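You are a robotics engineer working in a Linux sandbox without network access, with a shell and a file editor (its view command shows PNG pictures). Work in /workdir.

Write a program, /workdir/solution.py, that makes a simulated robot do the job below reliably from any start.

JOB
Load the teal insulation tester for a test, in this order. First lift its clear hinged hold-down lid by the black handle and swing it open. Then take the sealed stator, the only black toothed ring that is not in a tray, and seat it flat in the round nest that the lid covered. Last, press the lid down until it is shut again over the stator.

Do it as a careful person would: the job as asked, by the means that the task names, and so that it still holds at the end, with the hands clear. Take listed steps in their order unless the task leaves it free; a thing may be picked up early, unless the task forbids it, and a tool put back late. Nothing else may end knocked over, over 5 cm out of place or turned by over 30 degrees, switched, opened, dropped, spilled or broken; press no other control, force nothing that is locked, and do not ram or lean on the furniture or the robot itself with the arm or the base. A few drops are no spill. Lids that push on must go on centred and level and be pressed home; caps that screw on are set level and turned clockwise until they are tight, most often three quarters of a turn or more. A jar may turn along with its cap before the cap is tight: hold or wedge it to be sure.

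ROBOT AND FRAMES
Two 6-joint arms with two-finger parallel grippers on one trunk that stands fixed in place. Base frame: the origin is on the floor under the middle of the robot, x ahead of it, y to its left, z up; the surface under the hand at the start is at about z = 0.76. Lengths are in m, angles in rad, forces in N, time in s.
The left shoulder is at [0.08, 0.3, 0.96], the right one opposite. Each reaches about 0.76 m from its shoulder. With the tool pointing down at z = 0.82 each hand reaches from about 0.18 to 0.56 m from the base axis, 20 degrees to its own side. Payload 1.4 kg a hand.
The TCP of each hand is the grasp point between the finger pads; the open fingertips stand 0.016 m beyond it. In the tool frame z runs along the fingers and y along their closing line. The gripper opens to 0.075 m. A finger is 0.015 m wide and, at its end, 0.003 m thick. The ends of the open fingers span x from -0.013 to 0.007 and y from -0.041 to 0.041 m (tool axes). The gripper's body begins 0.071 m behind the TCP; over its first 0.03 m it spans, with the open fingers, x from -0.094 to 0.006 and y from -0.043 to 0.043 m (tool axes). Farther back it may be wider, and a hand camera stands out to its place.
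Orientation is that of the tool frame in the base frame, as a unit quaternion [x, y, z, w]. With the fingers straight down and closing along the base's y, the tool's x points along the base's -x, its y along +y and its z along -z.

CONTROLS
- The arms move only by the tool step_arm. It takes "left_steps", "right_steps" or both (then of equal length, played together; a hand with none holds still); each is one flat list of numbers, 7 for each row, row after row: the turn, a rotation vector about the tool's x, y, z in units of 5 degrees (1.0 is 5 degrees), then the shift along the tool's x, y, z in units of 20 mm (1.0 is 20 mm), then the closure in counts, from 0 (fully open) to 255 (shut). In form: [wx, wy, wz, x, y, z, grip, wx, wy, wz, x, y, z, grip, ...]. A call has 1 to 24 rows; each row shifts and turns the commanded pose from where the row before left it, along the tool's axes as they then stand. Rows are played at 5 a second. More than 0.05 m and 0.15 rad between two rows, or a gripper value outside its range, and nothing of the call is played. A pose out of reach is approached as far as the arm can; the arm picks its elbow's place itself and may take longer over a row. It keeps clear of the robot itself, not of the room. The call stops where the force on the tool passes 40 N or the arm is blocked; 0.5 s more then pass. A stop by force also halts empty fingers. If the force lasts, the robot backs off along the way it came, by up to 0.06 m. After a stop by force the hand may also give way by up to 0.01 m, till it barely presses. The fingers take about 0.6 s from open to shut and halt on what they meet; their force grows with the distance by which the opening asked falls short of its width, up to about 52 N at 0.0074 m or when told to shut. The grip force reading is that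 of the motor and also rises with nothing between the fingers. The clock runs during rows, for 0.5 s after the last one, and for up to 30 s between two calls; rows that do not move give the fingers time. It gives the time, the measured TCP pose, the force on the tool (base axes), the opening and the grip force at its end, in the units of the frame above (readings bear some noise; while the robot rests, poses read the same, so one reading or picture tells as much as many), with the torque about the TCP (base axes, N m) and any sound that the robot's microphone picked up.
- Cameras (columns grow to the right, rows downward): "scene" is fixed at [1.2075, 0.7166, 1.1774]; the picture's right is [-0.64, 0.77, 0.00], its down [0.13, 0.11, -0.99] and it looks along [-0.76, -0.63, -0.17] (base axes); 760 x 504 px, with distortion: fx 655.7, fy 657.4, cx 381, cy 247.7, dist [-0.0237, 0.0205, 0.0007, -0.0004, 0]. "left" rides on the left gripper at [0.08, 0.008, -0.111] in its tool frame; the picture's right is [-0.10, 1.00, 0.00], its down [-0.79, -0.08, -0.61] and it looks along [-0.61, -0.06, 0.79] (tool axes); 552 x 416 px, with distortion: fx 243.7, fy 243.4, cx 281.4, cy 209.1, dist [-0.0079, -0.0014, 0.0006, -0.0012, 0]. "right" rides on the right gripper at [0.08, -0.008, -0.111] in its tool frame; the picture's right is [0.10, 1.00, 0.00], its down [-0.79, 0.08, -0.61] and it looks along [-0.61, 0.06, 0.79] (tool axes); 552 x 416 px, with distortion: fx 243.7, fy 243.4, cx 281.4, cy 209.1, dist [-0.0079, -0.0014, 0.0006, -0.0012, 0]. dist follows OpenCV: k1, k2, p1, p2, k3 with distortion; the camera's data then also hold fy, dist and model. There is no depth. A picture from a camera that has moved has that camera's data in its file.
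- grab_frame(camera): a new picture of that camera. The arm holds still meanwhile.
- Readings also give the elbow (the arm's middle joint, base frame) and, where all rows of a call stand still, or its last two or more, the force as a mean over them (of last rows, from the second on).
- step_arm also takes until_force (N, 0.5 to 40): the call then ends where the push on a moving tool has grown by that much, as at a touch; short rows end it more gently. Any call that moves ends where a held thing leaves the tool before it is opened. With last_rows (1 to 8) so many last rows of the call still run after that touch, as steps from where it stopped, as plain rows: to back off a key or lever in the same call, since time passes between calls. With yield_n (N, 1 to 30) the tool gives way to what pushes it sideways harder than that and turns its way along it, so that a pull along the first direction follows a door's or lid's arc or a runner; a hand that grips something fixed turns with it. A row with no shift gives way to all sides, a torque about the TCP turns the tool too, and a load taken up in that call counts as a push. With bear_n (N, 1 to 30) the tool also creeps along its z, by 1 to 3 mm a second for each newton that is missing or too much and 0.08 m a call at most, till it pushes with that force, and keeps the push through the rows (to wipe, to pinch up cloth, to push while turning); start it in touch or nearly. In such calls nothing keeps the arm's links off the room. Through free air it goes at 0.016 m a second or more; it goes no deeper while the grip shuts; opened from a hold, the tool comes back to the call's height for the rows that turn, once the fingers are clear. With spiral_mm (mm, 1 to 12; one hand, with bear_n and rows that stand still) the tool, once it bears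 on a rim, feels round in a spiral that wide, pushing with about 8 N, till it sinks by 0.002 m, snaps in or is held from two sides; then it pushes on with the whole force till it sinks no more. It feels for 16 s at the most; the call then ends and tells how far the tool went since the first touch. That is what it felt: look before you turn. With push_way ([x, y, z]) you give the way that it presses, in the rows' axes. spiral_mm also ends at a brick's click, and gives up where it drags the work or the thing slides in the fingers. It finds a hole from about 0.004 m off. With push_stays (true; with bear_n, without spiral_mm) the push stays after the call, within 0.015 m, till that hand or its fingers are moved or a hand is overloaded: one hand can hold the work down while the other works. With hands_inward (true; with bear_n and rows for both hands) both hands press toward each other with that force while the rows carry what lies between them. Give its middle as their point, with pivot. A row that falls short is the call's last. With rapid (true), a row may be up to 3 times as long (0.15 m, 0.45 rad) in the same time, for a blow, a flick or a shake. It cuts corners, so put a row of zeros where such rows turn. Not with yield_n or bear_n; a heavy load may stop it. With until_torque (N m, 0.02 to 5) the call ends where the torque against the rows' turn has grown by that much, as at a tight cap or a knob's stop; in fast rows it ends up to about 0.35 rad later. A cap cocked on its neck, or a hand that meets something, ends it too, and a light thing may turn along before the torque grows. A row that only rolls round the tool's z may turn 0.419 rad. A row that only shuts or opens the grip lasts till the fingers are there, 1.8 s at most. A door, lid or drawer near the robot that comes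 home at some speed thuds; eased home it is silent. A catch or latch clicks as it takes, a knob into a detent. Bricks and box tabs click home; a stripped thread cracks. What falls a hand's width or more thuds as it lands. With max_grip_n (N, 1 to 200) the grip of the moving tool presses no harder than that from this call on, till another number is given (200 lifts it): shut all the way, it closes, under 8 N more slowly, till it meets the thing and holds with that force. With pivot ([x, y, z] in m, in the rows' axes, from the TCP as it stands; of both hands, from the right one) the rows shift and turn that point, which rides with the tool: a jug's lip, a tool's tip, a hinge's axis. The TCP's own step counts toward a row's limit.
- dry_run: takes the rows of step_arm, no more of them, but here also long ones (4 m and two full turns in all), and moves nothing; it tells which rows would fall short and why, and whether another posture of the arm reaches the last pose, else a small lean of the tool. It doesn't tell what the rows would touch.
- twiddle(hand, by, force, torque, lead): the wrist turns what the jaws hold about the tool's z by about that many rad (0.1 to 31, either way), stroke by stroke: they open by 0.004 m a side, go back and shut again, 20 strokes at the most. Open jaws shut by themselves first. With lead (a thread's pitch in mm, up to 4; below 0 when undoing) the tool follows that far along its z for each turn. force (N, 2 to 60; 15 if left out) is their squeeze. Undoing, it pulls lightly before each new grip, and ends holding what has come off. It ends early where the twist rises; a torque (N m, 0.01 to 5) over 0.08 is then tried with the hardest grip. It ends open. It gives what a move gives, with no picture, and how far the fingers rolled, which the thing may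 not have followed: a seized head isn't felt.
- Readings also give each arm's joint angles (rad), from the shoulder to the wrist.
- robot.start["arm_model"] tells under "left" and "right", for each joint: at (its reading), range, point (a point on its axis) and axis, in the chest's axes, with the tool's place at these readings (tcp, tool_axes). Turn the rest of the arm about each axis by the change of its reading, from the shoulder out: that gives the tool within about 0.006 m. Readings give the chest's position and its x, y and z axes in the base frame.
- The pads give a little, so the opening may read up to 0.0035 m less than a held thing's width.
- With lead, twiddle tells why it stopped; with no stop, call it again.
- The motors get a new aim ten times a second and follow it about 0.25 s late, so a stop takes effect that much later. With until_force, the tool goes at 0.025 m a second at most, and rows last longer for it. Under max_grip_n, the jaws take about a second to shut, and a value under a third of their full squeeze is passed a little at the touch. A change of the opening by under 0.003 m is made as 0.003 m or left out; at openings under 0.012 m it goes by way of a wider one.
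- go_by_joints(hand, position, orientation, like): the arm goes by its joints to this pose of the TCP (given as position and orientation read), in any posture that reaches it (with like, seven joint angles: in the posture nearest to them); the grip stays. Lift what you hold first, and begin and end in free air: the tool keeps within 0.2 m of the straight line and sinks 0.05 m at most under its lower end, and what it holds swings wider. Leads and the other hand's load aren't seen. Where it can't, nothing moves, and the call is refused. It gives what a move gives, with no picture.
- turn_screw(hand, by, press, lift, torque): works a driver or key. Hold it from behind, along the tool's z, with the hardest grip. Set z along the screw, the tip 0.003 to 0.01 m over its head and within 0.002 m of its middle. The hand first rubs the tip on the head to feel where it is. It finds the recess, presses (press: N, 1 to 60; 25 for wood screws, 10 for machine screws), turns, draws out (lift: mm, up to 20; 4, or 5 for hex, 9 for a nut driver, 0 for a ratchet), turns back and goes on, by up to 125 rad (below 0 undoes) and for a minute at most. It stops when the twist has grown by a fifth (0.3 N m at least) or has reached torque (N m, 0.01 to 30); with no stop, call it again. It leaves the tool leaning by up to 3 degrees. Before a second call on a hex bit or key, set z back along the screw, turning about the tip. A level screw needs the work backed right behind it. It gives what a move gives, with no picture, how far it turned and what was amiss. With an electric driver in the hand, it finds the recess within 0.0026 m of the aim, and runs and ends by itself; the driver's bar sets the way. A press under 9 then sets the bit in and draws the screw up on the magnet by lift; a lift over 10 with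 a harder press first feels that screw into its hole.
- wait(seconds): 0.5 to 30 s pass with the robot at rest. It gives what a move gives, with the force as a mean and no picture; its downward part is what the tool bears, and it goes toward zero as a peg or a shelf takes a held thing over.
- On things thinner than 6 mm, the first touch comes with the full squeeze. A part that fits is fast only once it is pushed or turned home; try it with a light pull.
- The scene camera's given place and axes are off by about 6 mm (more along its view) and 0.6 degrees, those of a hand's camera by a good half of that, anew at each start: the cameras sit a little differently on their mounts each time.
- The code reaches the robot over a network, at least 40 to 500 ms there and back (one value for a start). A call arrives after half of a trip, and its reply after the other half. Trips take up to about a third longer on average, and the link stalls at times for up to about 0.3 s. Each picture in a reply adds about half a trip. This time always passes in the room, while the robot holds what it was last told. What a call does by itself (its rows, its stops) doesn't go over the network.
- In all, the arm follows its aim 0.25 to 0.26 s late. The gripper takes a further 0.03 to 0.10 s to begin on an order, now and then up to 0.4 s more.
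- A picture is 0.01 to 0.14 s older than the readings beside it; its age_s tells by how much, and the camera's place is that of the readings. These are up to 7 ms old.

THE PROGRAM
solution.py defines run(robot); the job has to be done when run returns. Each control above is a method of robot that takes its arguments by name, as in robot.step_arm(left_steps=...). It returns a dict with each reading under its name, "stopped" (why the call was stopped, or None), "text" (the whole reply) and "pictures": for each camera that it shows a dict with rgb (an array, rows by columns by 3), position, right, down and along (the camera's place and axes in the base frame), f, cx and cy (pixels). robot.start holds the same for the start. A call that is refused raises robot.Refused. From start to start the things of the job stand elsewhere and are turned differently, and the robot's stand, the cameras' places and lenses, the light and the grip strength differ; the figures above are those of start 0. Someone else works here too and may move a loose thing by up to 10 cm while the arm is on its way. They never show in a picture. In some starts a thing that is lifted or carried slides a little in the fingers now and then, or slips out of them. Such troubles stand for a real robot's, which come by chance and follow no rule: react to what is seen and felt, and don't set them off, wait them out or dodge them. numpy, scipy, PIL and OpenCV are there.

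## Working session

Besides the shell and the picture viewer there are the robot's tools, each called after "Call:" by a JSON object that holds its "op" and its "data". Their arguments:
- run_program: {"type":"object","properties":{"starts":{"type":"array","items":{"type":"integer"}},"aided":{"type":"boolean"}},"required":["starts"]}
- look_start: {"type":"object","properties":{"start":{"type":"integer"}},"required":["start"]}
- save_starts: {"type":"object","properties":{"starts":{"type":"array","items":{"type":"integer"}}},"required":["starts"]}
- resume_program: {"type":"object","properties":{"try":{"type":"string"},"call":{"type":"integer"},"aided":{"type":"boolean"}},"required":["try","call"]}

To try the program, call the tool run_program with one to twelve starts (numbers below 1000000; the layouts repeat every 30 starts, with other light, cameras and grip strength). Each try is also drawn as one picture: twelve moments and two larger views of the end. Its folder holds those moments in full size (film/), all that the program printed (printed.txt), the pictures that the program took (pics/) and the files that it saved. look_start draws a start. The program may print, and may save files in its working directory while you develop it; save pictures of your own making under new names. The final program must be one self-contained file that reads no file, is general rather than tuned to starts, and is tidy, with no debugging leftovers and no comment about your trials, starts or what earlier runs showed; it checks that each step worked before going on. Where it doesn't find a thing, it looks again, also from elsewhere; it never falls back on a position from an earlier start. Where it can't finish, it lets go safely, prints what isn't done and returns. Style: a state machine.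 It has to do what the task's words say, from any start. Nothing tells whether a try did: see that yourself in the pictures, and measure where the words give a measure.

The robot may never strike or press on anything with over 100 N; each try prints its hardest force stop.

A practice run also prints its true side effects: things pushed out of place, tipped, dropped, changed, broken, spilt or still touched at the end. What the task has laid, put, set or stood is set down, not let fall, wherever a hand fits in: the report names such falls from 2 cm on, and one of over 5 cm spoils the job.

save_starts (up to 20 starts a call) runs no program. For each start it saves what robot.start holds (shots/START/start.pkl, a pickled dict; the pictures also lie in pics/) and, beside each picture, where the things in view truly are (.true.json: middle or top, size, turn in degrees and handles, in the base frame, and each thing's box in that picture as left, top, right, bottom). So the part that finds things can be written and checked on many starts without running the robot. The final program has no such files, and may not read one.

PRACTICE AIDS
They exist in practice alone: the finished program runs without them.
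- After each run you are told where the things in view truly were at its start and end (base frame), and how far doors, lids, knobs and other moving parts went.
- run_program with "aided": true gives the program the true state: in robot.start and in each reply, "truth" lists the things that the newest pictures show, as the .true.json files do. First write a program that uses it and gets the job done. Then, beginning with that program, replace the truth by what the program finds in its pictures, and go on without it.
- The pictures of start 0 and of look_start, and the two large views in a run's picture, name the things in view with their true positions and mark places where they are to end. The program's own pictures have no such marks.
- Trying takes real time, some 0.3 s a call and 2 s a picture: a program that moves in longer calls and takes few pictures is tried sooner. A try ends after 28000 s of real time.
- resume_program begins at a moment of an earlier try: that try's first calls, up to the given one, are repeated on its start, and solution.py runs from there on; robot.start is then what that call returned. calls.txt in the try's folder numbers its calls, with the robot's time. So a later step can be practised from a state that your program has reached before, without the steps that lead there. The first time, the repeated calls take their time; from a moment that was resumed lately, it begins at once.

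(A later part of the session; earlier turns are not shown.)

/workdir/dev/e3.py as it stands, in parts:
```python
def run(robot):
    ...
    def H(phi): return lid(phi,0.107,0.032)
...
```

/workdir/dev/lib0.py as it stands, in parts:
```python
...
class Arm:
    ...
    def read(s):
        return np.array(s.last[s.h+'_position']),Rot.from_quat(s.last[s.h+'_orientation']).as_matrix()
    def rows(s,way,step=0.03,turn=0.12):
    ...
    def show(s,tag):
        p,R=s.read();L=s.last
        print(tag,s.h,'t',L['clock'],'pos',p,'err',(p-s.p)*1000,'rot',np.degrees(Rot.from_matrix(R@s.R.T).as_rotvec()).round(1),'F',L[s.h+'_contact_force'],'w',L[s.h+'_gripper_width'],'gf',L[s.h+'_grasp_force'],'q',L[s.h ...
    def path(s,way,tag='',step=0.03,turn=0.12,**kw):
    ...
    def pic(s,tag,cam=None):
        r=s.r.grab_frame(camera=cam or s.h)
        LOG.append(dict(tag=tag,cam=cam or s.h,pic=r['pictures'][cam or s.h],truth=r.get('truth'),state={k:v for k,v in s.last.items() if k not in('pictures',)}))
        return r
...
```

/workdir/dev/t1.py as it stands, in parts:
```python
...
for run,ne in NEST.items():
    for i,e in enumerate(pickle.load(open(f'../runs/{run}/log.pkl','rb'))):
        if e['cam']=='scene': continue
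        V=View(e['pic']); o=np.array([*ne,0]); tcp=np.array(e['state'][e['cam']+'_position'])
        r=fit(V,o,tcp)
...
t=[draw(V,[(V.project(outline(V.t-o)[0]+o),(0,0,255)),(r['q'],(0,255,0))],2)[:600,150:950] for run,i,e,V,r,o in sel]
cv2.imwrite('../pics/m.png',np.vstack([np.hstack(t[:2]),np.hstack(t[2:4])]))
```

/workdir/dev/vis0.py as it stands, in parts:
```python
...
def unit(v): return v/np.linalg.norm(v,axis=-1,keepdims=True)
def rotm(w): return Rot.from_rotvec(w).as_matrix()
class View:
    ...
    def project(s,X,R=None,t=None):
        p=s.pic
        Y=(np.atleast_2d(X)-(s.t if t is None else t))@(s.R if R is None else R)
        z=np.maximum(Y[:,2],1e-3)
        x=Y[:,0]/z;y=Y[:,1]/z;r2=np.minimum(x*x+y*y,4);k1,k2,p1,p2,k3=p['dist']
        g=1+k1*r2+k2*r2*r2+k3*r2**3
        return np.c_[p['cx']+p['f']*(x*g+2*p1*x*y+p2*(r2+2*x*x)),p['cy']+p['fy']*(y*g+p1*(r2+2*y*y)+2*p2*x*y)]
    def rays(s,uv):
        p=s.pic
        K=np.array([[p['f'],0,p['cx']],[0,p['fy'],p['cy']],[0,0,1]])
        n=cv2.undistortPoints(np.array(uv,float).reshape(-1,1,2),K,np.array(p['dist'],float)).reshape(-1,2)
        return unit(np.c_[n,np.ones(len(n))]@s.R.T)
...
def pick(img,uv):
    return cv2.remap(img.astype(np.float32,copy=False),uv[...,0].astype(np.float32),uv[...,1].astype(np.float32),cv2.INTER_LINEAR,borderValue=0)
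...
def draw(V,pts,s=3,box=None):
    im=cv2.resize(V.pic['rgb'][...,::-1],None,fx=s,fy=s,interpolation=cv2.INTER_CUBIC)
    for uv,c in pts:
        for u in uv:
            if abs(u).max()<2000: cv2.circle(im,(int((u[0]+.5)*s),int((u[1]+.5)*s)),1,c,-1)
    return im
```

View /workdir/pics/m.png

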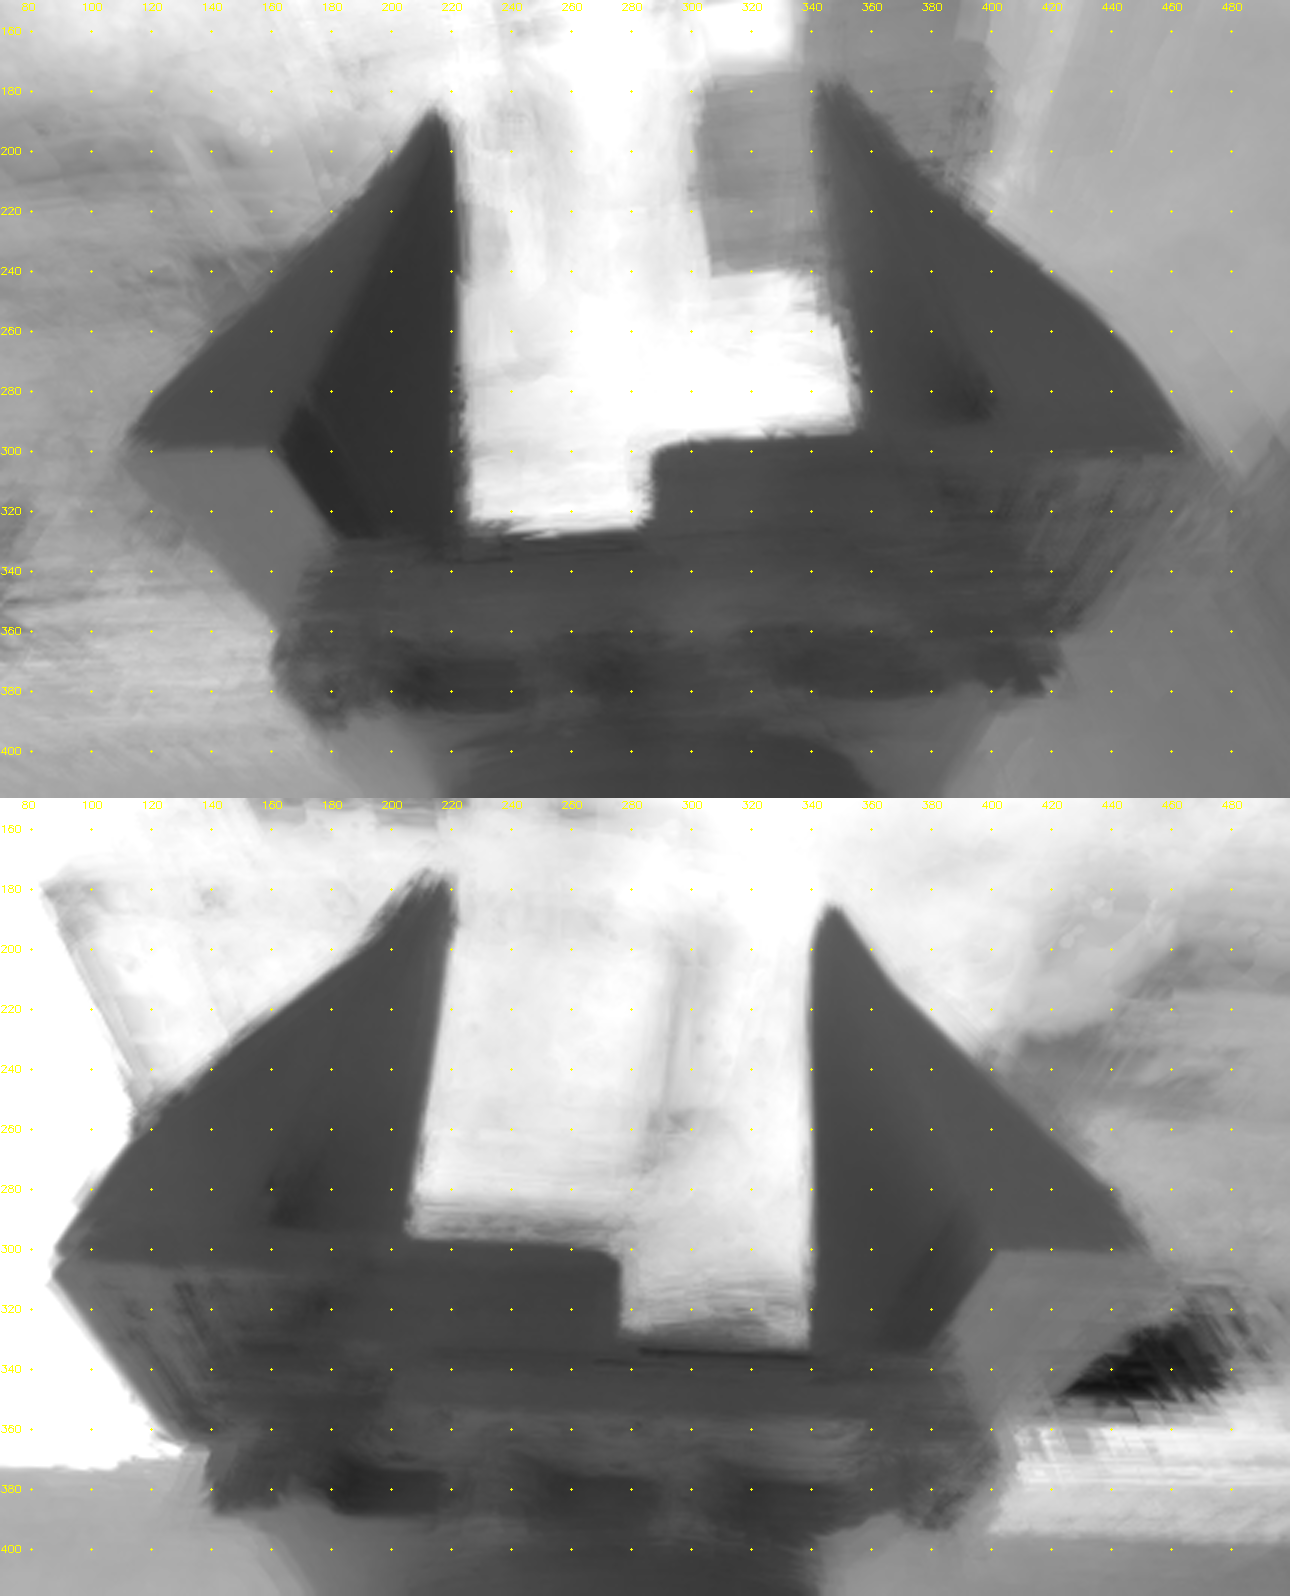

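```bash
cd /workdir/dev; cat > t2.py <<'EOF'
import pickle
from vis0 import *
Vs=[]
for s in range(30):
    d=pickle.load(open(f'../shots/{s}/start.pkl','rb'))
    for h in ('left','right'):
        V=View(d['pictures'][h]); R=Rot.from_quat(d[h+'_orientation']).as_matrix(); t=np.array(d[h+'_position'])
        V.R=R.T@V.R; V.t=R.T@(V.t-t); V.h=h; Vs.append(V)
def bp(V,uv,k,val):
    d=V.rays(uv); return V.t+d*((val-V.t[k])/d[:,k])[:,None]
V=Vs[0]
print('outer',bp(V,[[213,186],[200,205],[180,226],[150,253],[120,285]],0,0.005))
print('inner',bp(V,[[218,187],[220,197],[222,220],[223,260],[224,300]],1,-0.0375))
V=Vs[1]
print('outer',bp(V,[[350,186],[365,210],[390,234],[420,261],[445,290]],0,0.005))
print('inner',bp(V,[[344,186],[341,197],[339,220],[340,260],[340,300]],1,0.0375))
# dense joint fit
ZO=np.array([0.013,0.004,-0.006,-0.02,-0.035]); 
def model(g):
    P=[];N=[];T=[]
    for sg in (-1,1):
        z=np.arange(0.013,-0.035,-0.003); th=np.interp(-z,-ZO,g[:5])
        p=np.c_[0*z+0.005,sg*(0.0375+th),z]; P.append(p);T.append(np.gradient(p,axis=0));N.append(np.tile([0,sg,0],(len(z),1)))
        x=np.arange(-0.004,-0.04,-0.003); z=np.interp(-x,[0.004,0.01,0.04],[0.016,0.01,-0.03])
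        p=np.c_[x,sg*(0.0375+np.interp(-x,[0.004,0.01,0.04],g[5:8])),z]; P.append(p);T.append(np.gradient(p,axis=0));N.append(np.tile([0,-sg,0],(len(z),1)))
        p=np.c_[[g[8]]*2,sg*(0.0375+np.array([0.0012,0.002])),[0.016]*2]; P.append(p);T.append(np.gradient(p,axis=0));N.append(np.tile([1,0,1],(2,1)))
    return np.vstack(P),unit(np.vstack(N)*1.),unit(np.vstack(T))
def edges(V,P,N,T,reach):
    uv=V.project(P); t=unit(V.project(P+1e-4*T)-uv); n=np.c_[t[:,1],-t[:,0]]
    n*=np.sign(((V.project(P+1e-4*N)-uv)*n).sum(1))[:,None]
    s=np.arange(-reach-4,reach+4.01,0.5)
    line=uv[:,None]+s[None,:,None]*n[:,None]
    col=pick(V.img,line).mean(2); lum=pick(V.lum,line)
    m=8; sh=lambda a,d:a[:,m+d:a.shape[1]-m+d]
    ok=(np.minimum(sh(lum,-5),sh(lum,-8))<1.7)&(sh(lum,5)>1.7)
    grad=sh(col,1)-sh(col,-1)
    sc=grad*ok*np.exp(-0.5*(s[m:-m]/reach)**2)
    j=np.clip(sc.argmax(1),1,sc.shape[1]-2);i=np.arange(len(P))
    a,b,c=grad[i,j-1],grad[i,j],grad[i,j+1]
    good=(sc[i,j]>1)&(b>=a)&(b>=c)
    d=s[m:-m][j]+0.25*(a-c)/np.minimum(a-2*b+c,-1e-6)
    return uv+d[:,None]*n,n,good
g=np.array([0.0035,0.005,0.008,0.013,0.019,0,0,0,0.005])
for V in Vs: V.R0,V.t0=V.R.copy(),V.t.copy(); V.x=np.zeros(6)
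W=np.diag(1/np.array([.002]*3+[.004]*3)**2)
for reach in (14,14,8,5,3,3,3,3):
    P,N,T=model(g); H=np.zeros((9+6*60,)*2); b=np.zeros(len(H)); rs=[]
    for k,V in enumerate(Vs):
        q,n,good=edges(V,P,N,T,reach)
        def f(y):
            return ((V.project(model(y[:9])[0],rotm(y[12:])@V.R0,V.t0+y[9:12])-q)*n).sum(1)[good]
        y=np.r_[g,V.x]; r=f(y); J=np.stack([(f(y+1e-6*e)-r)/1e-6 for e in np.eye(15)],1)
        c=max(0.5,reach/4); w=1/(1+(r/c)**2)/c**2
        ix=np.r_[0:9,9+6*k:15+6*k]; H[np.ix_(ix,ix)]+=J.T@(J*w[:,None]); b[ix]+=J.T@(w*r)
        ix=ix[9:]; H[np.ix_(ix,ix)]+=W; b[ix]+=W@V.x; rs.append(np.median(abs(r)))
    d=-np.linalg.solve(H+1e-3*np.eye(len(H)),b); g=g+d[:9]
    for k,V in enumerate(Vs): V.x=V.x+d[9+6*k:15+6*k]; V.R=rotm(V.x[3:])@V.R0; V.t=V.t0+V.x[:3]
    print(reach,g*1000,np.median(rs),np.max(rs))
X=np.array([V.x for V in Vs]); print(X.mean(0)*1000,X.std(0)*1000,abs(X).max(0)*1000)
print(X[0::2].mean(0)*1000,X[1::2].mean(0)*1000)
t=[draw(V,[(V.project(model(g)[0]),(0,0,255))],3)[480:780,450:1230] for V in Vs[:6]]
cv2.imwrite('../pics/m.png',np.vstack([np.hstack(t[i:i+2]) for i in (0,2,4)]))
EOF
python3 t2.py
```

```text
outer [[ 0.005  -0.0414  0.015 ]
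 [ 0.005  -0.0444 -0.004 ]
 [ 0.005  -0.05   -0.0207]
 [ 0.005  -0.058  -0.0378]
 [ 0.005  -0.063  -0.054 ]]
inner [[ 0.0058 -0.0375  0.012 ]
 [-0.0004 -0.0375  0.0104]
 [-0.0118 -0.0375  0.0022]
 [-0.0281 -0.0375 -0.0154]
 [-0.0435 -0.0375 -0.0321]]
outer [[ 0.005   0.0417  0.0169]
 [ 0.005   0.0447 -0.0069]
 [ 0.005   0.0522 -0.0249]
 [ 0.005   0.0599 -0.0411]
 [ 0.005   0.0635 -0.0554]]
inner [[ 0.0055  0.0375  0.0153]
 [-0.0023  0.0375  0.0148]
 [-0.0141  0.0375  0.0063]
 [-0.0276  0.0375 -0.0147]
 [-0.0413  0.0375 -0.0326]]
14 [ 4.1267  5.6887  7.4422 12.3128 18.5118  0.3436 -0.1936  0.4383  4.4336] 3.60525069572031 6.728099107742293
14 [ 3.9559  5.68    7.0403 11.9339 18.3071  0.3403 -0.1639  0.587   4.8507] 0.9770237687043817 4.0233433395624205
8 [ 3.8095  5.5459  6.8758 11.6889 18.1681  0.3347 -0.138   0.6053  4.9705] 0.44981186091899555 2.0040331263444444
5 [ 3.6485  5.3752  6.7196 11.4607 17.9788  0.3467 -0.1559  0.5869  4.8501] 0.3223664313554626 0.9726662114262543
3 [ 3.4508  5.1691  6.5413 11.1829 17.7267  0.3451 -0.1908  0.5358  4.6213] 0.23587223887442865 0.6169371977448423
3 [ 3.3432  5.0516  6.4444 11.0205 17.5496  0.3782 -0.1973  0.5236  4.4586] 0.21973334997893357 0.48117143136913965
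3 [ 3.2759  4.9891  6.3764 10.908  17.4515  0.4165 -0.2073  0.517   4.3482] 0.1955195888876866 0.35451725870371403
3 [ 3.2329  4.9442  6.3402 10.8414 17.3907  0.4254 -0.2111  0.5146  4.2783] 0.18721667304635298 0.3195722103118943
[-0.7813  0.3081 -0.1434 -0.5589 -0.4836 -0.0045] [3.3965 2.0816 3.2533 1.7383 1.5399 1.7803] [8.7158 4.5394 6.7735 5.4916 3.917  4.1596]
[-0.385   0.265  -0.2536 -0.4274 -0.3443  0.4993] [-1.1776  0.3511 -0.0332 -0.6904 -0.6229 -0.5083]
```

View /workdir/pics/m.png

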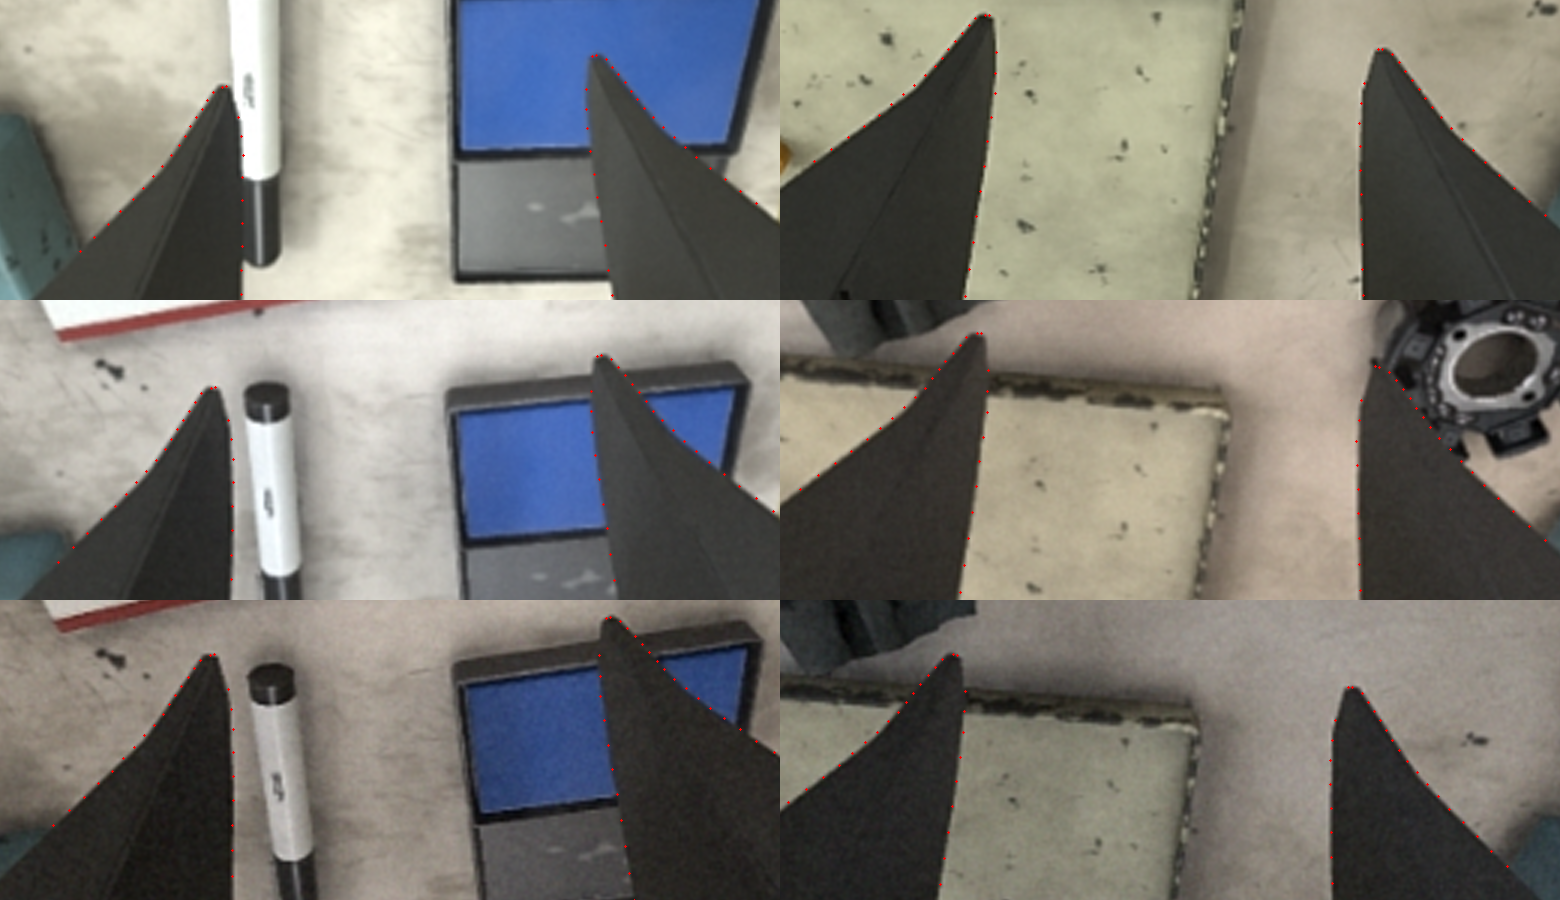

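```bash
cd /workdir/dev; cat > vis1.py <<'EOF'
import numpy as np, cv2
from scipy.spatial.transform import Rotation as Rot
np.set_printoptions(precision=4,suppress=True,linewidth=170)
def unit(v): return v/np.linalg.norm(v,axis=-1,keepdims=True)
def rotm(w): return Rot.from_rotvec(w).as_matrix()
def pick(img,uv):
    return cv2.remap(img.astype(np.float32,copy=False),uv[...,0].astype(np.float32),uv[...,1].astype(np.float32),cv2.INTER_LINEAR,borderValue=0)
MOUNT={'left':(np.array([0.0804,0.008,-0.1113]),np.array([[-0.0976,-0.787,-0.6092],[0.9952,-0.0771,-0.0598],[-0.0004,-0.612,0.7908]])),
 'right':(np.array([0.0804,-0.008,-0.1113]),np.array([[0.0976,-0.787,-0.6092],[0.9952,0.0771,0.0598],[0.0004,-0.612,0.7908]]))}
class View:
    """all in the tool frame"""
    def __init__(s,pic,mount,width):
        s.pic=pic; s.t,s.R=mount[0].copy(),Rot.from_matrix(mount[1]).as_matrix()
        im=pic['rgb'].astype(np.float32)
        h,w=im.shape[:2]
        g=im[int(h*.89):int(h*.985),int(w*.4):int(w*.62)].reshape(-1,3).mean(0)+2
        im=(im+2)*(g[1]/g)
        s.img=cv2.GaussianBlur(im,(0,0),0.7)
        b=cv2.GaussianBlur(im,(0,0),1.3)
        s.u=np.log(b[...,0]/b[...,1]); s.v=np.log(b[...,2]/b[...,1]); s.lum=b.mean(2)/g[1]
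        m=np.zeros((h,w),np.uint8)
        for sg in (-1,1):
            a=width/2
            for part in ([(0.005,a,0.016),(0.005,a+.003,0.016),(0.005,a+.0064,-0.006),(-0.022,a,-0.006),(-0.01,a,0.01),(-0.004,a,0.016)],
                         [(0.005,a+.0064,-0.006),(-0.022,a,-0.006),(0.005,a+.022,-0.043),(0.005,a+.027,-0.058),(-0.06,a,-0.058),(0.005,a,-0.006)],
                         [(0.005,a+.028,-0.054),(0.005,0,-0.054),(0.005,0,-0.11),(0.005,0.06,-0.11),(0.005,a+.03,-0.06)]):
                cv2.fillConvexPoly(m,cv2.convexHull(np.round(s.project(np.array(part)*[1,sg,1])).astype(np.int32)),1)
        s.free=cv2.dilate(m,np.ones((5,5),np.uint8))==0
        s.teal=(s.u<-0.06)&(s.v>-0.07)&(s.v<0.25)&(s.lum>0.6)&s.free
        s.tan=(s.u>0.05)&(s.v<-0.14)&(s.u<0.25)&(s.lum>1.0)&s.free
        s.green=(s.u<-0.28)&(s.v<-0.15)&(s.lum>0.8)&s.free
        s.other=~s.teal&s.free&(s.lum>0.8)
    def project(s,X):
        p=s.pic
        Y=(np.atleast_2d(X)-s.t)@s.R
        z=np.maximum(Y[:,2],1e-3)
        x=Y[:,0]/z;y=Y[:,1]/z;r2=np.minimum(x*x+y*y,4);k1,k2,p1,p2,k3=p['dist']
        g=1+k1*r2+k2*r2*r2+k3*r2**3
        return np.c_[p['cx']+p['f']*(x*g+2*p1*x*y+p2*(r2+2*x*x)),p['cy']+p['fy']*(y*g+p1*(r2+2*y*y)+2*p2*x*y)]
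    def rays(s,uv):
        p=s.pic
        K=np.array([[p['f'],0,p['cx']],[0,p['fy'],p['cy']],[0,0,1]])
        n=cv2.undistortPoints(np.array(uv,float).reshape(-1,1,2),K,np.array(p['dist'],float)).reshape(-1,2)
        return unit(np.c_[n,np.ones(len(n))]@s.R.T)
    def on_plane(s,uv,k,z):
        d=s.rays(uv); return s.t+d*((z-s.t[k])/d[:,k])[:,None]
    def edges(V,P,N,T,inner,outer,reach):
        uv=V.project(P); t=unit(V.project(P+1e-4*T)-uv+1e-12); n=np.c_[t[:,1],-t[:,0]]
        n*=np.sign(((V.project(P+1e-4*N)-uv)*n).sum(1))[:,None]
        s=np.arange(-reach-4,reach+4.01,0.5)
        line=uv[:,None]+s[None,:,None]*n[:,None]
        col=pick(V.img,line); I=pick(inner,line); O=pick(outer,line)
        m=8
        sh=lambda a,d:a[:,m+d:a.shape[1]-m+d]
        ok=(np.maximum(sh(I,-5),sh(I,-8))>0.5)&(np.maximum(sh(O,5),sh(O,8))>0.5)
        way=unit(sh(col,5)-sh(col,-5)+1e-6)
        grad=((sh(col,1)-sh(col,-1))*way).sum(2)
        sc=grad*ok*np.exp(-0.5*(s[m:-m]/reach)**2)
        j=np.clip(sc.argmax(1),1,sc.shape[1]-2);i=np.arange(len(P))
        a,b,c=grad[i,j-1],grad[i,j],grad[i,j+1]
        good=(sc[i,j]>1)&(b>=a)&(b>=c)&(((P-V.t)@V.R[:,2])>0.02)
        d=s[m:-m][j]+0.25*(a-c)/np.minimum(a-2*b+c,-1e-6)
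        return uv+d[:,None]*n,n,good
def circle(c,r,n=48):
    a=np.arange(n)*2*np.pi/n; d=np.c_[np.cos(a),np.sin(a),0*a]
    return np.array(c)+r*d,d,np.cross([0,0,1],d)
def fit(V,contours,about,sp,sr,reaches):
    R0,t0=V.R.copy(),V.t.copy(); x=np.zeros(6)
    def place(x):
        Q=rotm(x[3:]); V.R,V.t=Q@R0,about+x[:3]+Q@(t0-about)
    W=np.diag(1/np.array([sp]*3+[sr]*3)**2)
    for reach in reaches:
        F=[]
        for k,(P,N,T,I,O) in enumerate(contours(V)):
            if len(P)==0: continue
            q,n,g=V.edges(P,N,T,I,O,reach); F.append((P[g],q[g],n[g],np.full(g.sum(),k),np.flatnonzero(g)))
        P,q,n,kind,idx=[np.concatenate(a) for a in zip(*F)]
        if len(P)<10: return None
        def f(x):
            place(x); return ((V.project(P)-q)*n).sum(1)
        for it in range(5):
            r=f(x);J=np.stack([(f(x+1e-5*e)-r)/1e-5 for e in np.eye(6)],1)
            c=max(0.7,reach/4)
            w=1/(1+(r/c)**2)/c**2/2
            H=J.T@(J*w[:,None])+W
            x=x-np.linalg.solve(H,J.T@(w*r)+W@x)
        r=f(x)
    return dict(x=x,r=r,kind=kind,q=q,n=n,P=P,idx=idx,sd=np.sqrt(np.diag(np.linalg.inv(H))))
def finger_outline(V,width=0.075):
    out=[];a=width/2;dark=V.lum<1.7
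    for sg in (-1,1):
        z=np.arange(0.013,-0.035,-0.003); th=np.interp(z,[-0.035,-0.02,-0.006,0.004,0.013],[0.0174,0.0108,0.0063,0.0049,0.0032])
        x=np.arange(-0.004,-0.04,-0.003)
        for p,n in ((np.c_[0*z+0.005,sg*(a+th),z],[0,sg,0]),(np.c_[x,sg*(a+np.interp(x,[-.04,-.01,-.004],[5e-4,-2e-4,4e-4])),np.interp(x,[-.04,-.01,-.004],[-.03,.01,.016])],[0,-sg,0]),(np.c_[[0.0043]*2,sg*(a+np.array([0.0012,0.002])),[0.016]*2],[1,0,1])):
            out.append((p,np.tile(n,(len(p),1)),unit(np.gradient(p,axis=0))))
    return [[np.vstack(a) for a in zip(*out)]+[dark,~dark]]
def calibrate(pic,hand):
    V=View(pic,MOUNT[hand],0.075); r=fit(V,finger_outline,V.t.copy(),0.004,0.004,(16,16,8,4,3,3))
    return V.t,V.R
G=dict(x0=-0.085,x1=0.155,y0=-0.19,y1=0.08,z0=0.76,rho=0.004,disc=0.047,bx=-0.035,by=-0.145,br=0.011,bz=0.819,hx0=0.095,hy0=-0.19,hy1=0.08,hz=0.895,fl=0.021,flz=0.815)
def box_outline(lo,hi,rho,eye,step=0.008):
    P=[];N=[];T=[]
    lo=np.array(lo);hi=np.array(hi)
    for k in range(3):
        i,j=(k+1)%3,(k+2)%3
        for si in (-1,1):
            for sj in (-1,1):
                a=np.zeros(3); a[i]=hi[i]-rho if si>0 else lo[i]+rho; a[j]=hi[j]-rho if sj>0 else lo[j]+rho
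                e=np.eye(3)[k]
                n=unit(np.cross(e,eye-a)); 
                if n[i]*si<0: n=-n
                if n[j]*sj<0: continue
                t=np.linspace(lo[k]+0.008,hi[k]-0.008,(30,34,6)[k])
                P.append(a+rho*n+t[:,None]*e);N.append(np.tile(n,(len(t),1)));T.append(np.tile(e,(len(t),1)))
    return np.vstack(P),np.vstack(N),np.vstack(T)
def tester_outline(V,G=G,eye=None):
    eye=V.t if eye is None else eye
    out=[[*circle([0,0,0.812],G['disc'],60),V.tan,V.teal]]
    c=np.array([G['bx'],G['by'],G['bz']])
    P,N,T=circle(c,G['br'],20); P[N@(eye-[-0.035,-0.145,0.819])>0,2]=0.81; out.append([P,N,T,V.green,V.teal])
    P,N,T=box_outline([G['x0'],G['y0'],G['z0']],[G['x1'],G['y1'],0.81],G['rho'],eye)
    k=P[:,0]<0.0901; out.append([P[k],N[k],T[k],V.teal,V.other])
    P,N,T=box_outline([G['hx0'],G['hy0'],0.81],[G['x1'],G['hy1'],G['hz']],G['rho'],eye)
    k=P[:,2]>0.82; out.append([P[k],N[k],T[k],V.teal,V.other])
    return out
def draw(V,pts,s=3,lines=()):
    im=cv2.resize(V.pic['rgb'][...,::-1],None,fx=s,fy=s,interpolation=cv2.INTER_CUBIC)
    for uv,c in pts:
        for u in uv:
            if abs(u).max()<2000: cv2.circle(im,(int((u[0]+.5)*s),int((u[1]+.5)*s)),1,c,-1)
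    for uv,c in lines:
        cv2.polylines(im,[np.clip((uv+.5)*s,-9000,9000).astype(np.int32)],False,c,1)
    return im
def world_view(e,mount,origin):
    h=e['cam']; V=View(e['pic'],mount,e['state'][h+'_gripper_width'])
    R=Rot.from_quat(e['state'][h+'_orientation']).as_matrix(); t=np.array(e['state'][h+'_position'])-origin
    V.t=t+R@V.t; V.R=R@V.R; V.tcp=t; V.tool=R
    return V
def load(run,start,nest):
    import pickle
    d=pickle.load(open(f'../shots/{start}/start.pkl','rb'))
    M={h:calibrate(d['pictures'][h],h) for h in ('left','right')}
    out=[]
    for i,e in enumerate(pickle.load(open(f'../runs/{run}/log.pkl','rb'))):
        if e['cam']=='scene': continue
        V=world_view(e,M[e['cam']],np.array([*nest,0])); V.e=e; V.name=f"{run[:3]}/{i}/{e['cam'][0]}/{e['tag']}"
        V.fit=fit(V,tester_outline,V.tcp,0.01,0.1,(25,25,12,6,3,3))
        if V.fit: out.append(V)
    return out
EOF
cat > t3.py <<'EOF'
import pickle
from vis1 import *
Vs=load('004_start6',6,(0.545,0.115))+load('005_start28',28,(0.495,0.115))+load('006_start17',17,(0.595,0.015))
Vs=[V for V in Vs if V.e['tag'] not in('o','p','g','at','rel') or V.e['cam']=='left']
keys=['x0','y0','y1','z0','rho','disc','br','bz','hx0','hy0','hy1','hz']
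for it in range(6):
    Hs=np.zeros((len(keys),)*2); bs=np.zeros(len(keys))
    for V in Vs:
        V.fit=r=fit(V,tester_outline,V.t.copy(),0.01,0.05,(4,3)) 
        if r is None or len(r['r'])<60: continue
        def pts(G2):
            o=tester_outline(V,G2); return np.concatenate([o[k][0][r['idx'][r['kind']==k]] for k in range(4)])
        try:
            res=lambda P:((V.project(P)-r['q'])*r['n']).sum(1)
            P=pts(G); r0=res(P)
            Jg=np.stack([(res(pts({**G,k:G[k]+1e-6}))-r0)/1e-6 for k in keys],1)
        except IndexError: continue
        Jp=np.stack([(res(P+1e-6*e)-r0)/1e-6 for e in np.eye(3)]+[(res(P+np.cross(1e-6*e,P-V.t))-r0)/1e-6 for e in np.eye(3)],1)
        J=np.c_[Jg,Jp]; w=1/(1+(r0/0.7)**2); H=J.T@(J*w[:,None]); b=J.T@(w*r0); n=len(keys)
        K=H[:n,n:]@np.linalg.inv(H[n:,n:]); Hs+=H[:n,:n]-K@H[n:,:n]; bs+=b[:n]-K@b[n:]
    d=-np.linalg.solve(Hs+np.eye(len(keys))*1e5,bs)
    for k,x in zip(keys,d): G[k]+=x
    print({k:round(float(G[k]),4) for k in keys})
for V in Vs:
    r=V.fit
    if r: print(V.name,np.bincount(r['kind'],minlength=4),np.median(abs(r['r'])).round(2),(abs(r['r'])<1).mean().round(2),end=' | ')
pickle.dump(Vs,open('Vs.pkl','wb'))
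EOF
python3 t3.py
```

```text
{'x0': -0.0846, 'y0': -0.1902, 'y1': 0.0795, 'z0': 0.7603, 'rho': 0.0046, 'disc': 0.0477, 'br': 0.0115, 'bz': 0.8183, 'hx0': 0.0942, 'hy0': -0.1898, 'hy1': 0.0798, 'hz': 0.895}
{'x0': -0.0846, 'y0': -0.1906, 'y1': 0.0795, 'z0': 0.761, 'rho': 0.0049, 'disc': 0.0478, 'br': 0.0115, 'bz': 0.8182, 'hx0': 0.0941, 'hy0': -0.1894, 'hy1': 0.0799, 'hz': 0.8949}
{'x0': -0.0846, 'y0': -0.1906, 'y1': 0.0794, 'z0': 0.7619, 'rho': 0.005, 'disc': 0.0478, 'br': 0.0115, 'bz': 0.8183, 'hx0': 0.0938, 'hy0': -0.1891, 'hy1': 0.08, 'hz': 0.8948}
{'x0': -0.0846, 'y0': -0.1907, 'y1': 0.0795, 'z0': 0.7626, 'rho': 0.0052, 'disc': 0.0478, 'br': 0.0115, 'bz': 0.8183, 'hx0': 0.0937, 'hy0': -0.189, 'hy1': 0.08, 'hz': 0.8948}
{'x0': -0.0847, 'y0': -0.1905, 'y1': 0.0796, 'z0': 0.7631, 'rho': 0.0053, 'disc': 0.0478, 'br': 0.0116, 'bz': 0.8181, 'hx0': 0.0942, 'hy0': -0.1892, 'hy1': 0.0801, 'hz': 0.8949}
{'x0': -0.0848, 'y0': -0.19, 'y1': 0.0797, 'z0': 0.7636, 'rho': 0.0051, 'disc': 0.0478, 'br': 0.0116, 'bz': 0.818, 'hx0': 0.0948, 'hy0': -0.1895, 'hy1': 0.0801, 'hz': 0.895}
004/0/l/a [25  0 59  0] 0.18 0.99 | 004/1/l/b [20 20 59  0] 0.11 0.98 | 004/2/l/c [25 19 67  0] 0.16 0.95 | 004/3/l/d [40  9 24 19] 0.2 0.97 | 004/5/l/e [30  0 40 45] 0.13 0.98 | 004/7/r/ra [29  0 42  0] 0.16 0.94 | 004/8/r/rb [ 0  8 32  5] 0.12 0.96 | 004/9/r/rc [ 0  1 36  0] 0.09 0.97 | 004/11/r/rd [ 0 12 35  0] 0.15 0.96 | 004/12/r/re [ 0 15 37  0] 0.14 0.96 | 005/0/r/w [44 20 53 14] 0.18 0.92 | 005/1/l/pre [47  0 34 39] 0.15 0.99 | 005/2/r/pre [44 19 52 15] 0.15 0.92 | 005/3/l/at [29  0 22 29] 0.14 0.96 | 005/5/l/g [28  0 24 31] 0.15 0.95 | 005/13/l/o50 [34  0 27 44] 0.15 0.98 | 005/16/l/rel [34  0 33 34] 0.15 1.0 | 006/0/r/w [46 16 44 53] 0.16 0.96 | 006/1/l/look [29 18 71 36] 0.22 0.91 | 006/2/l/pre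 [41  0 34 52] 0.11 0.97 | 006/3/l/at [37  0 26 53] 0.16 0.95 | 006/5/l/g [45  0 34 52] 0.15 0.98 | 006/13/l/o50 [57  0 20 25] 0.1 0.99 | 006/15/r/b [52 18 53 56] 0.1 0.95 | 006/16/l/rel [57  0 35 39] 0.11 0.98 | 006/18/l/pp [ 6 11 12 81] 0.19 0.92 | 006/19/r/pp [51 18 54 60] 0.13 0.95 | 006/27/l/pe [ 0  0  0 40] 0.14 0.95 | 006/28/r/b [50 16 51 59] 0.11 0.95 | 006/29/l/b [ 0  0  6 12] 0.24 0.83 | 006/31/l/n [55 20 77  5] 0.14 0.98 | 006/32/l/n [47 15 72  0] 0.17 0.99 | 006/33/l/n [51 11 45  2] 0.12 0.9 | 006/34/l/n [45  9 45 54] 0.47 0.84 | 006/35/l/n [51  6 66 46] 0.14 0.95 | 006/36/l/n [50 11 46 26] 0.15 0.95 | 
```

```bash
cd /workdir/dev; sed -i "s/^G=dict.*/G=dict(x0=-0.085,x1=0.155,y0=-0.19,y1=0.08,z0=0.764,rho=0.005,disc=0.0478,bx=-0.035,by=-0.145,br=0.0115,bz=0.818,hx0=0.095,hy0=-0.19,hy1=0.08,hz=0.895)/" vis1.py
cat >> vis1.py <<'EOF'
def rect(V,o,ex,ey,xr,yr,s,grid=10,gain=1.0):
    """picture laid onto a plane; ranges in mm, s px per mm, y up"""
    xs=np.arange(xr[0]*s,xr[1]*s)/s; ys=np.arange(yr[1]*s,yr[0]*s,-1)/s
    X=np.array(o)+xs[None,:,None]*1e-3*np.array(ex)+ys[:,None,None]*1e-3*np.array(ey)
    uv=V.project(X.reshape(-1,3)).reshape(len(ys),len(xs),2).astype(np.float32)
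    im=cv2.remap(np.ascontiguousarray(V.pic['rgb'][...,::-1]),uv[...,0],uv[...,1],cv2.INTER_CUBIC)
    im=np.clip(im*gain,0,255).astype(np.uint8)
    for x in range(-(-xr[0]//grid)*grid,xr[1],grid):
        if (x//grid)%(1 if s*grid>30 else 2)==0: cv2.putText(im,str(x),(int((x-xr[0])*s)-8,10),0,0.35,(0,255,255),1)
        for y in range(-(-yr[0]//grid)*grid,yr[1],grid):
            cv2.circle(im,(int((x-xr[0])*s),int((yr[1]-y)*s)),1,(0,255,255),-1)
    for y in range(-(-yr[0]//grid)*grid,yr[1],grid): cv2.putText(im,str(y),(0,int((yr[1]-y)*s)+3),0,0.35,(0,255,255),1)
    cv2.putText(im,V.name,(30,im.shape[0]-5),0,0.4,(255,255,255),1)
    return im
EOF
python3 - <<'EOF'
import pickle
from vis1 import *
Vs={V.name:V for V in pickle.load(open('Vs.pkl','rb'))}
t=[]
for n in ['006/33/l/n','006/34/l/n','006/35/l/n','006/36/l/n']:
    V=Vs[n]; d=V.t.copy(); el=np.degrees(np.arctan2(d[2]-0.825,np.hypot(*d[:2]))); d[2]=0; d=unit(d); print(n,V.t,el)
    t.append(rect(V,[0,0,0.812],np.cross([0,0,1],d),[0,0,1],(-36,36),(-12,36),10,5,1.5))
cv2.imwrite('../pics/m.png',np.vstack([np.hstack(t[:2]),np.hstack(t[2:4])]))
EOF
```

```text
006/33/l/n [-0.1844  0.1112  0.8894] 16.653407414457977
006/34/l/n [-0.1622  0.1799  0.8775] 12.220390651650488
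006/35/l/n [-0.0723  0.2245  0.9325] 24.502639672190593
006/36/l/n [-0.116   0.2811  0.9368] 20.191980119059757
```

View /workdir/pics/m.png

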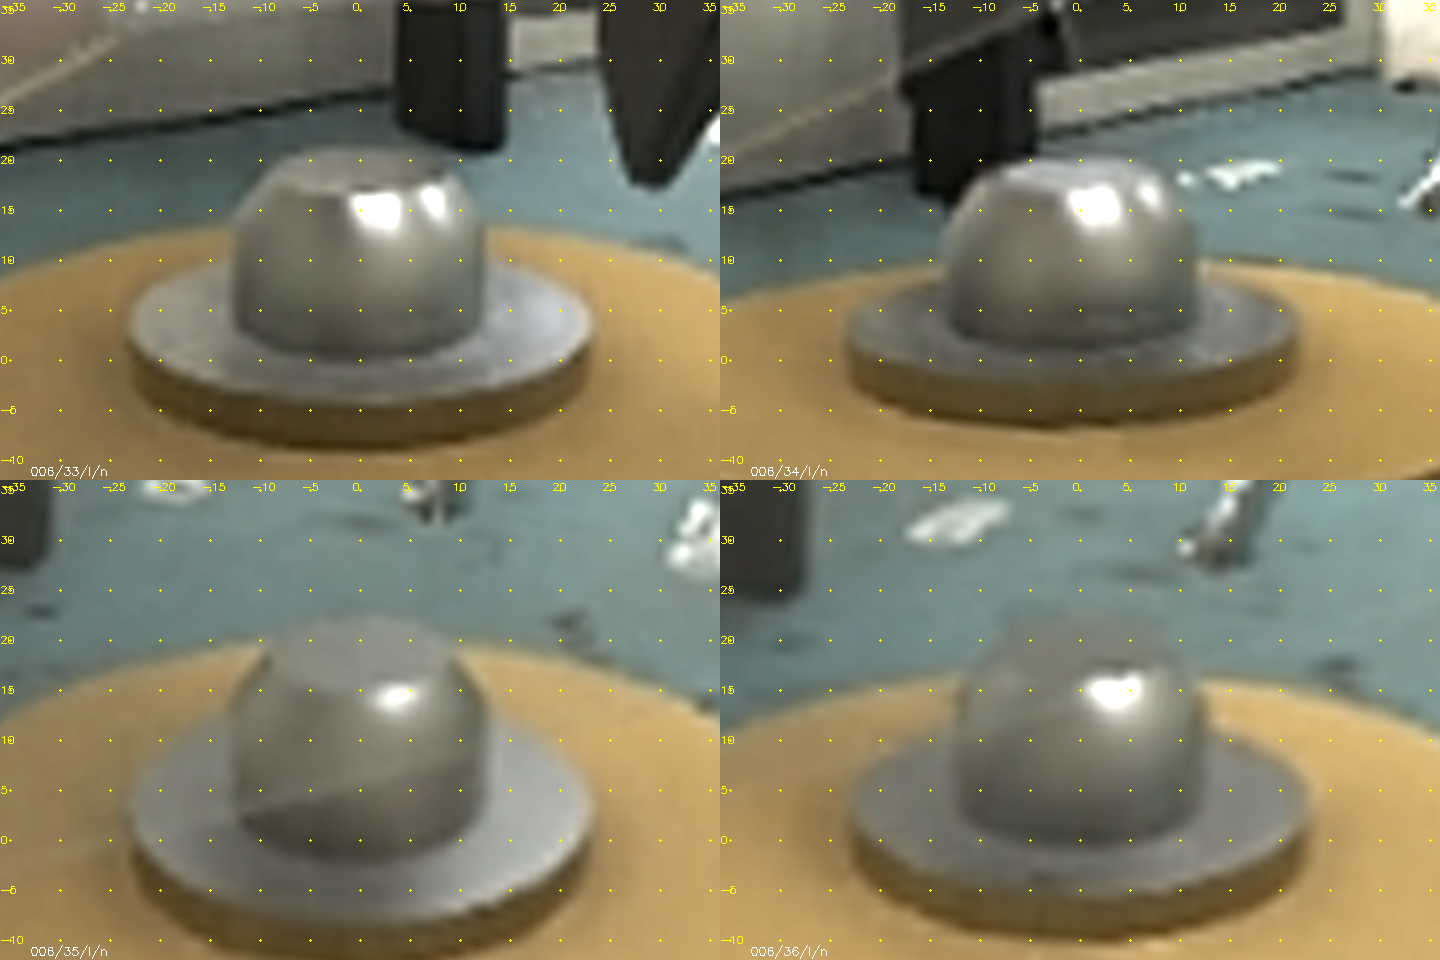

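```bash
cd /workdir/dev; python3 - <<'EOF'
import pickle
from vis1 import *
Vs={V.name:V for V in pickle.load(open('Vs.pkl','rb'))}
t=[]
st=np.array([0.363-0.545,0.035-0.115,0.782])
for n in ['004/8/r/rb','004/9/r/rc']:
    V=Vs[n]; t.append(rect(V,st,[1,0,0],[0,1,0],(-48,48),(-48,48),8,10,1.6))
cv2.imwrite('../pics/m.png',np.hstack(t))
t=[]
for n in ['005/0/r/w','006/15/r/b']:
    V=Vs[n]; t.append(rect(V,[0.072,-0.06,0.85],[1,0,0],[0,0,1],(-160,35),(-45,130),4,10,1.3))
cv2.imwrite('../pics/m2.png',np.hstack(t))
EOF
```

```text
(no output)
```

View /workdir/pics/m.png

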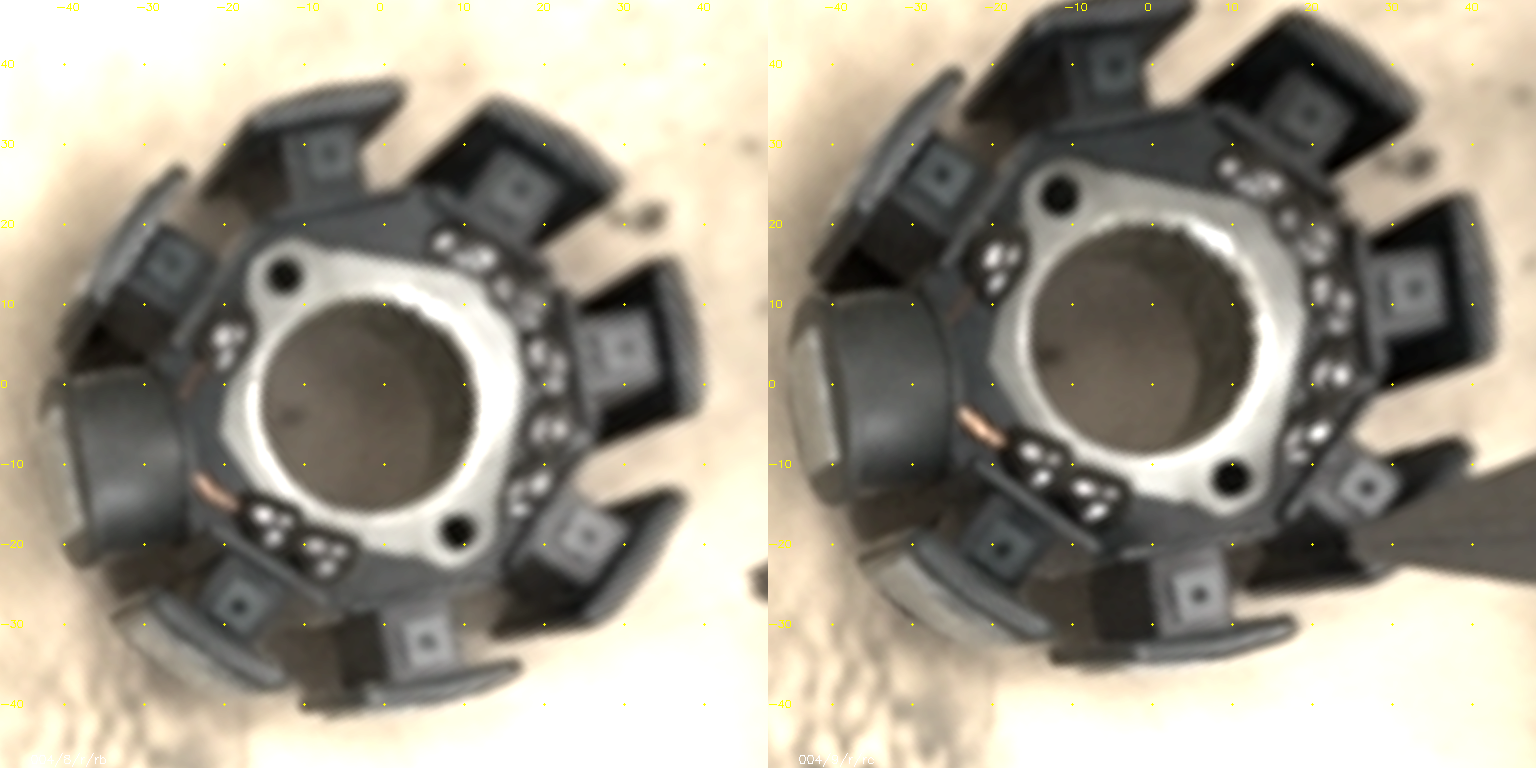

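```bash
cd /workdir/dev; cat >> vis1.py <<'EOF'
def lidpt(phi,r,n,y):
    r,n,y=np.broadcast_arrays(r,n,y); a=np.radians(phi)
    return np.stack([0.072-r*np.cos(a)+n*np.sin(a),y*1.0,0.85+r*np.sin(a)+n*np.cos(a)],-1)
EOF
python3 - <<'EOF'
import pickle
from vis1 import *
Vs={V.name:V for V in pickle.load(open('Vs.pkl','rb'))}
def wire(V,phi,rf=0.135,hw=0.058,n0=-0.032,n1=0.003):
    L=[]
    for y in (-hw,hw): L.append((V.project(lidpt(phi,[0.012,rf,rf,0.012,0.012],[n1,n1,n0,n0,n1],y)),(0,0,255)))
    for n in (n0,n1): L.append((V.project(lidpt(phi,rf,n,np.linspace(-hw,hw,5))),(0,0,255)))
    L.append((V.project(lidpt(phi,0.107,[0.003,0.024,0.030,0.032,0.032,0.030,0.024,0.003],[-.035,-.035,-.032,-.025,.025,.032,.035,.035])),(0,255,0)))
    a=np.linspace(0,2*np.pi,30)
    L.append((V.project(lidpt(phi,0.072+0.021*np.cos(a),-0.017,0.021*np.sin(a))),(255,255,0)))
    return L
t=[]
for n,phi in [('006/28/r/b',50),('006/2/l/pre',0),('006/18/l/pp',43.9),('006/31/l/n',50),('006/34/l/n',21.7),('006/35/l/n',21.7)]:
    V=Vs[n]; c=V.project(lidpt(phi,0.08,-0.01,0))[0].astype(int)
    im=draw(V,[],3,wire(V,phi)); im=cv2.copyMakeBorder(im,300,300,300,300,0)
    t.append(np.clip(im[c[1]*3+60:c[1]*3+540,c[0]*3+40:c[0]*3+560]*1.4,0,255).astype(np.uint8))
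cv2.imwrite('../pics/m.png',np.vstack([np.hstack(t[:3]),np.hstack(t[3:])]))
EOF
```

```text
(no output)
```

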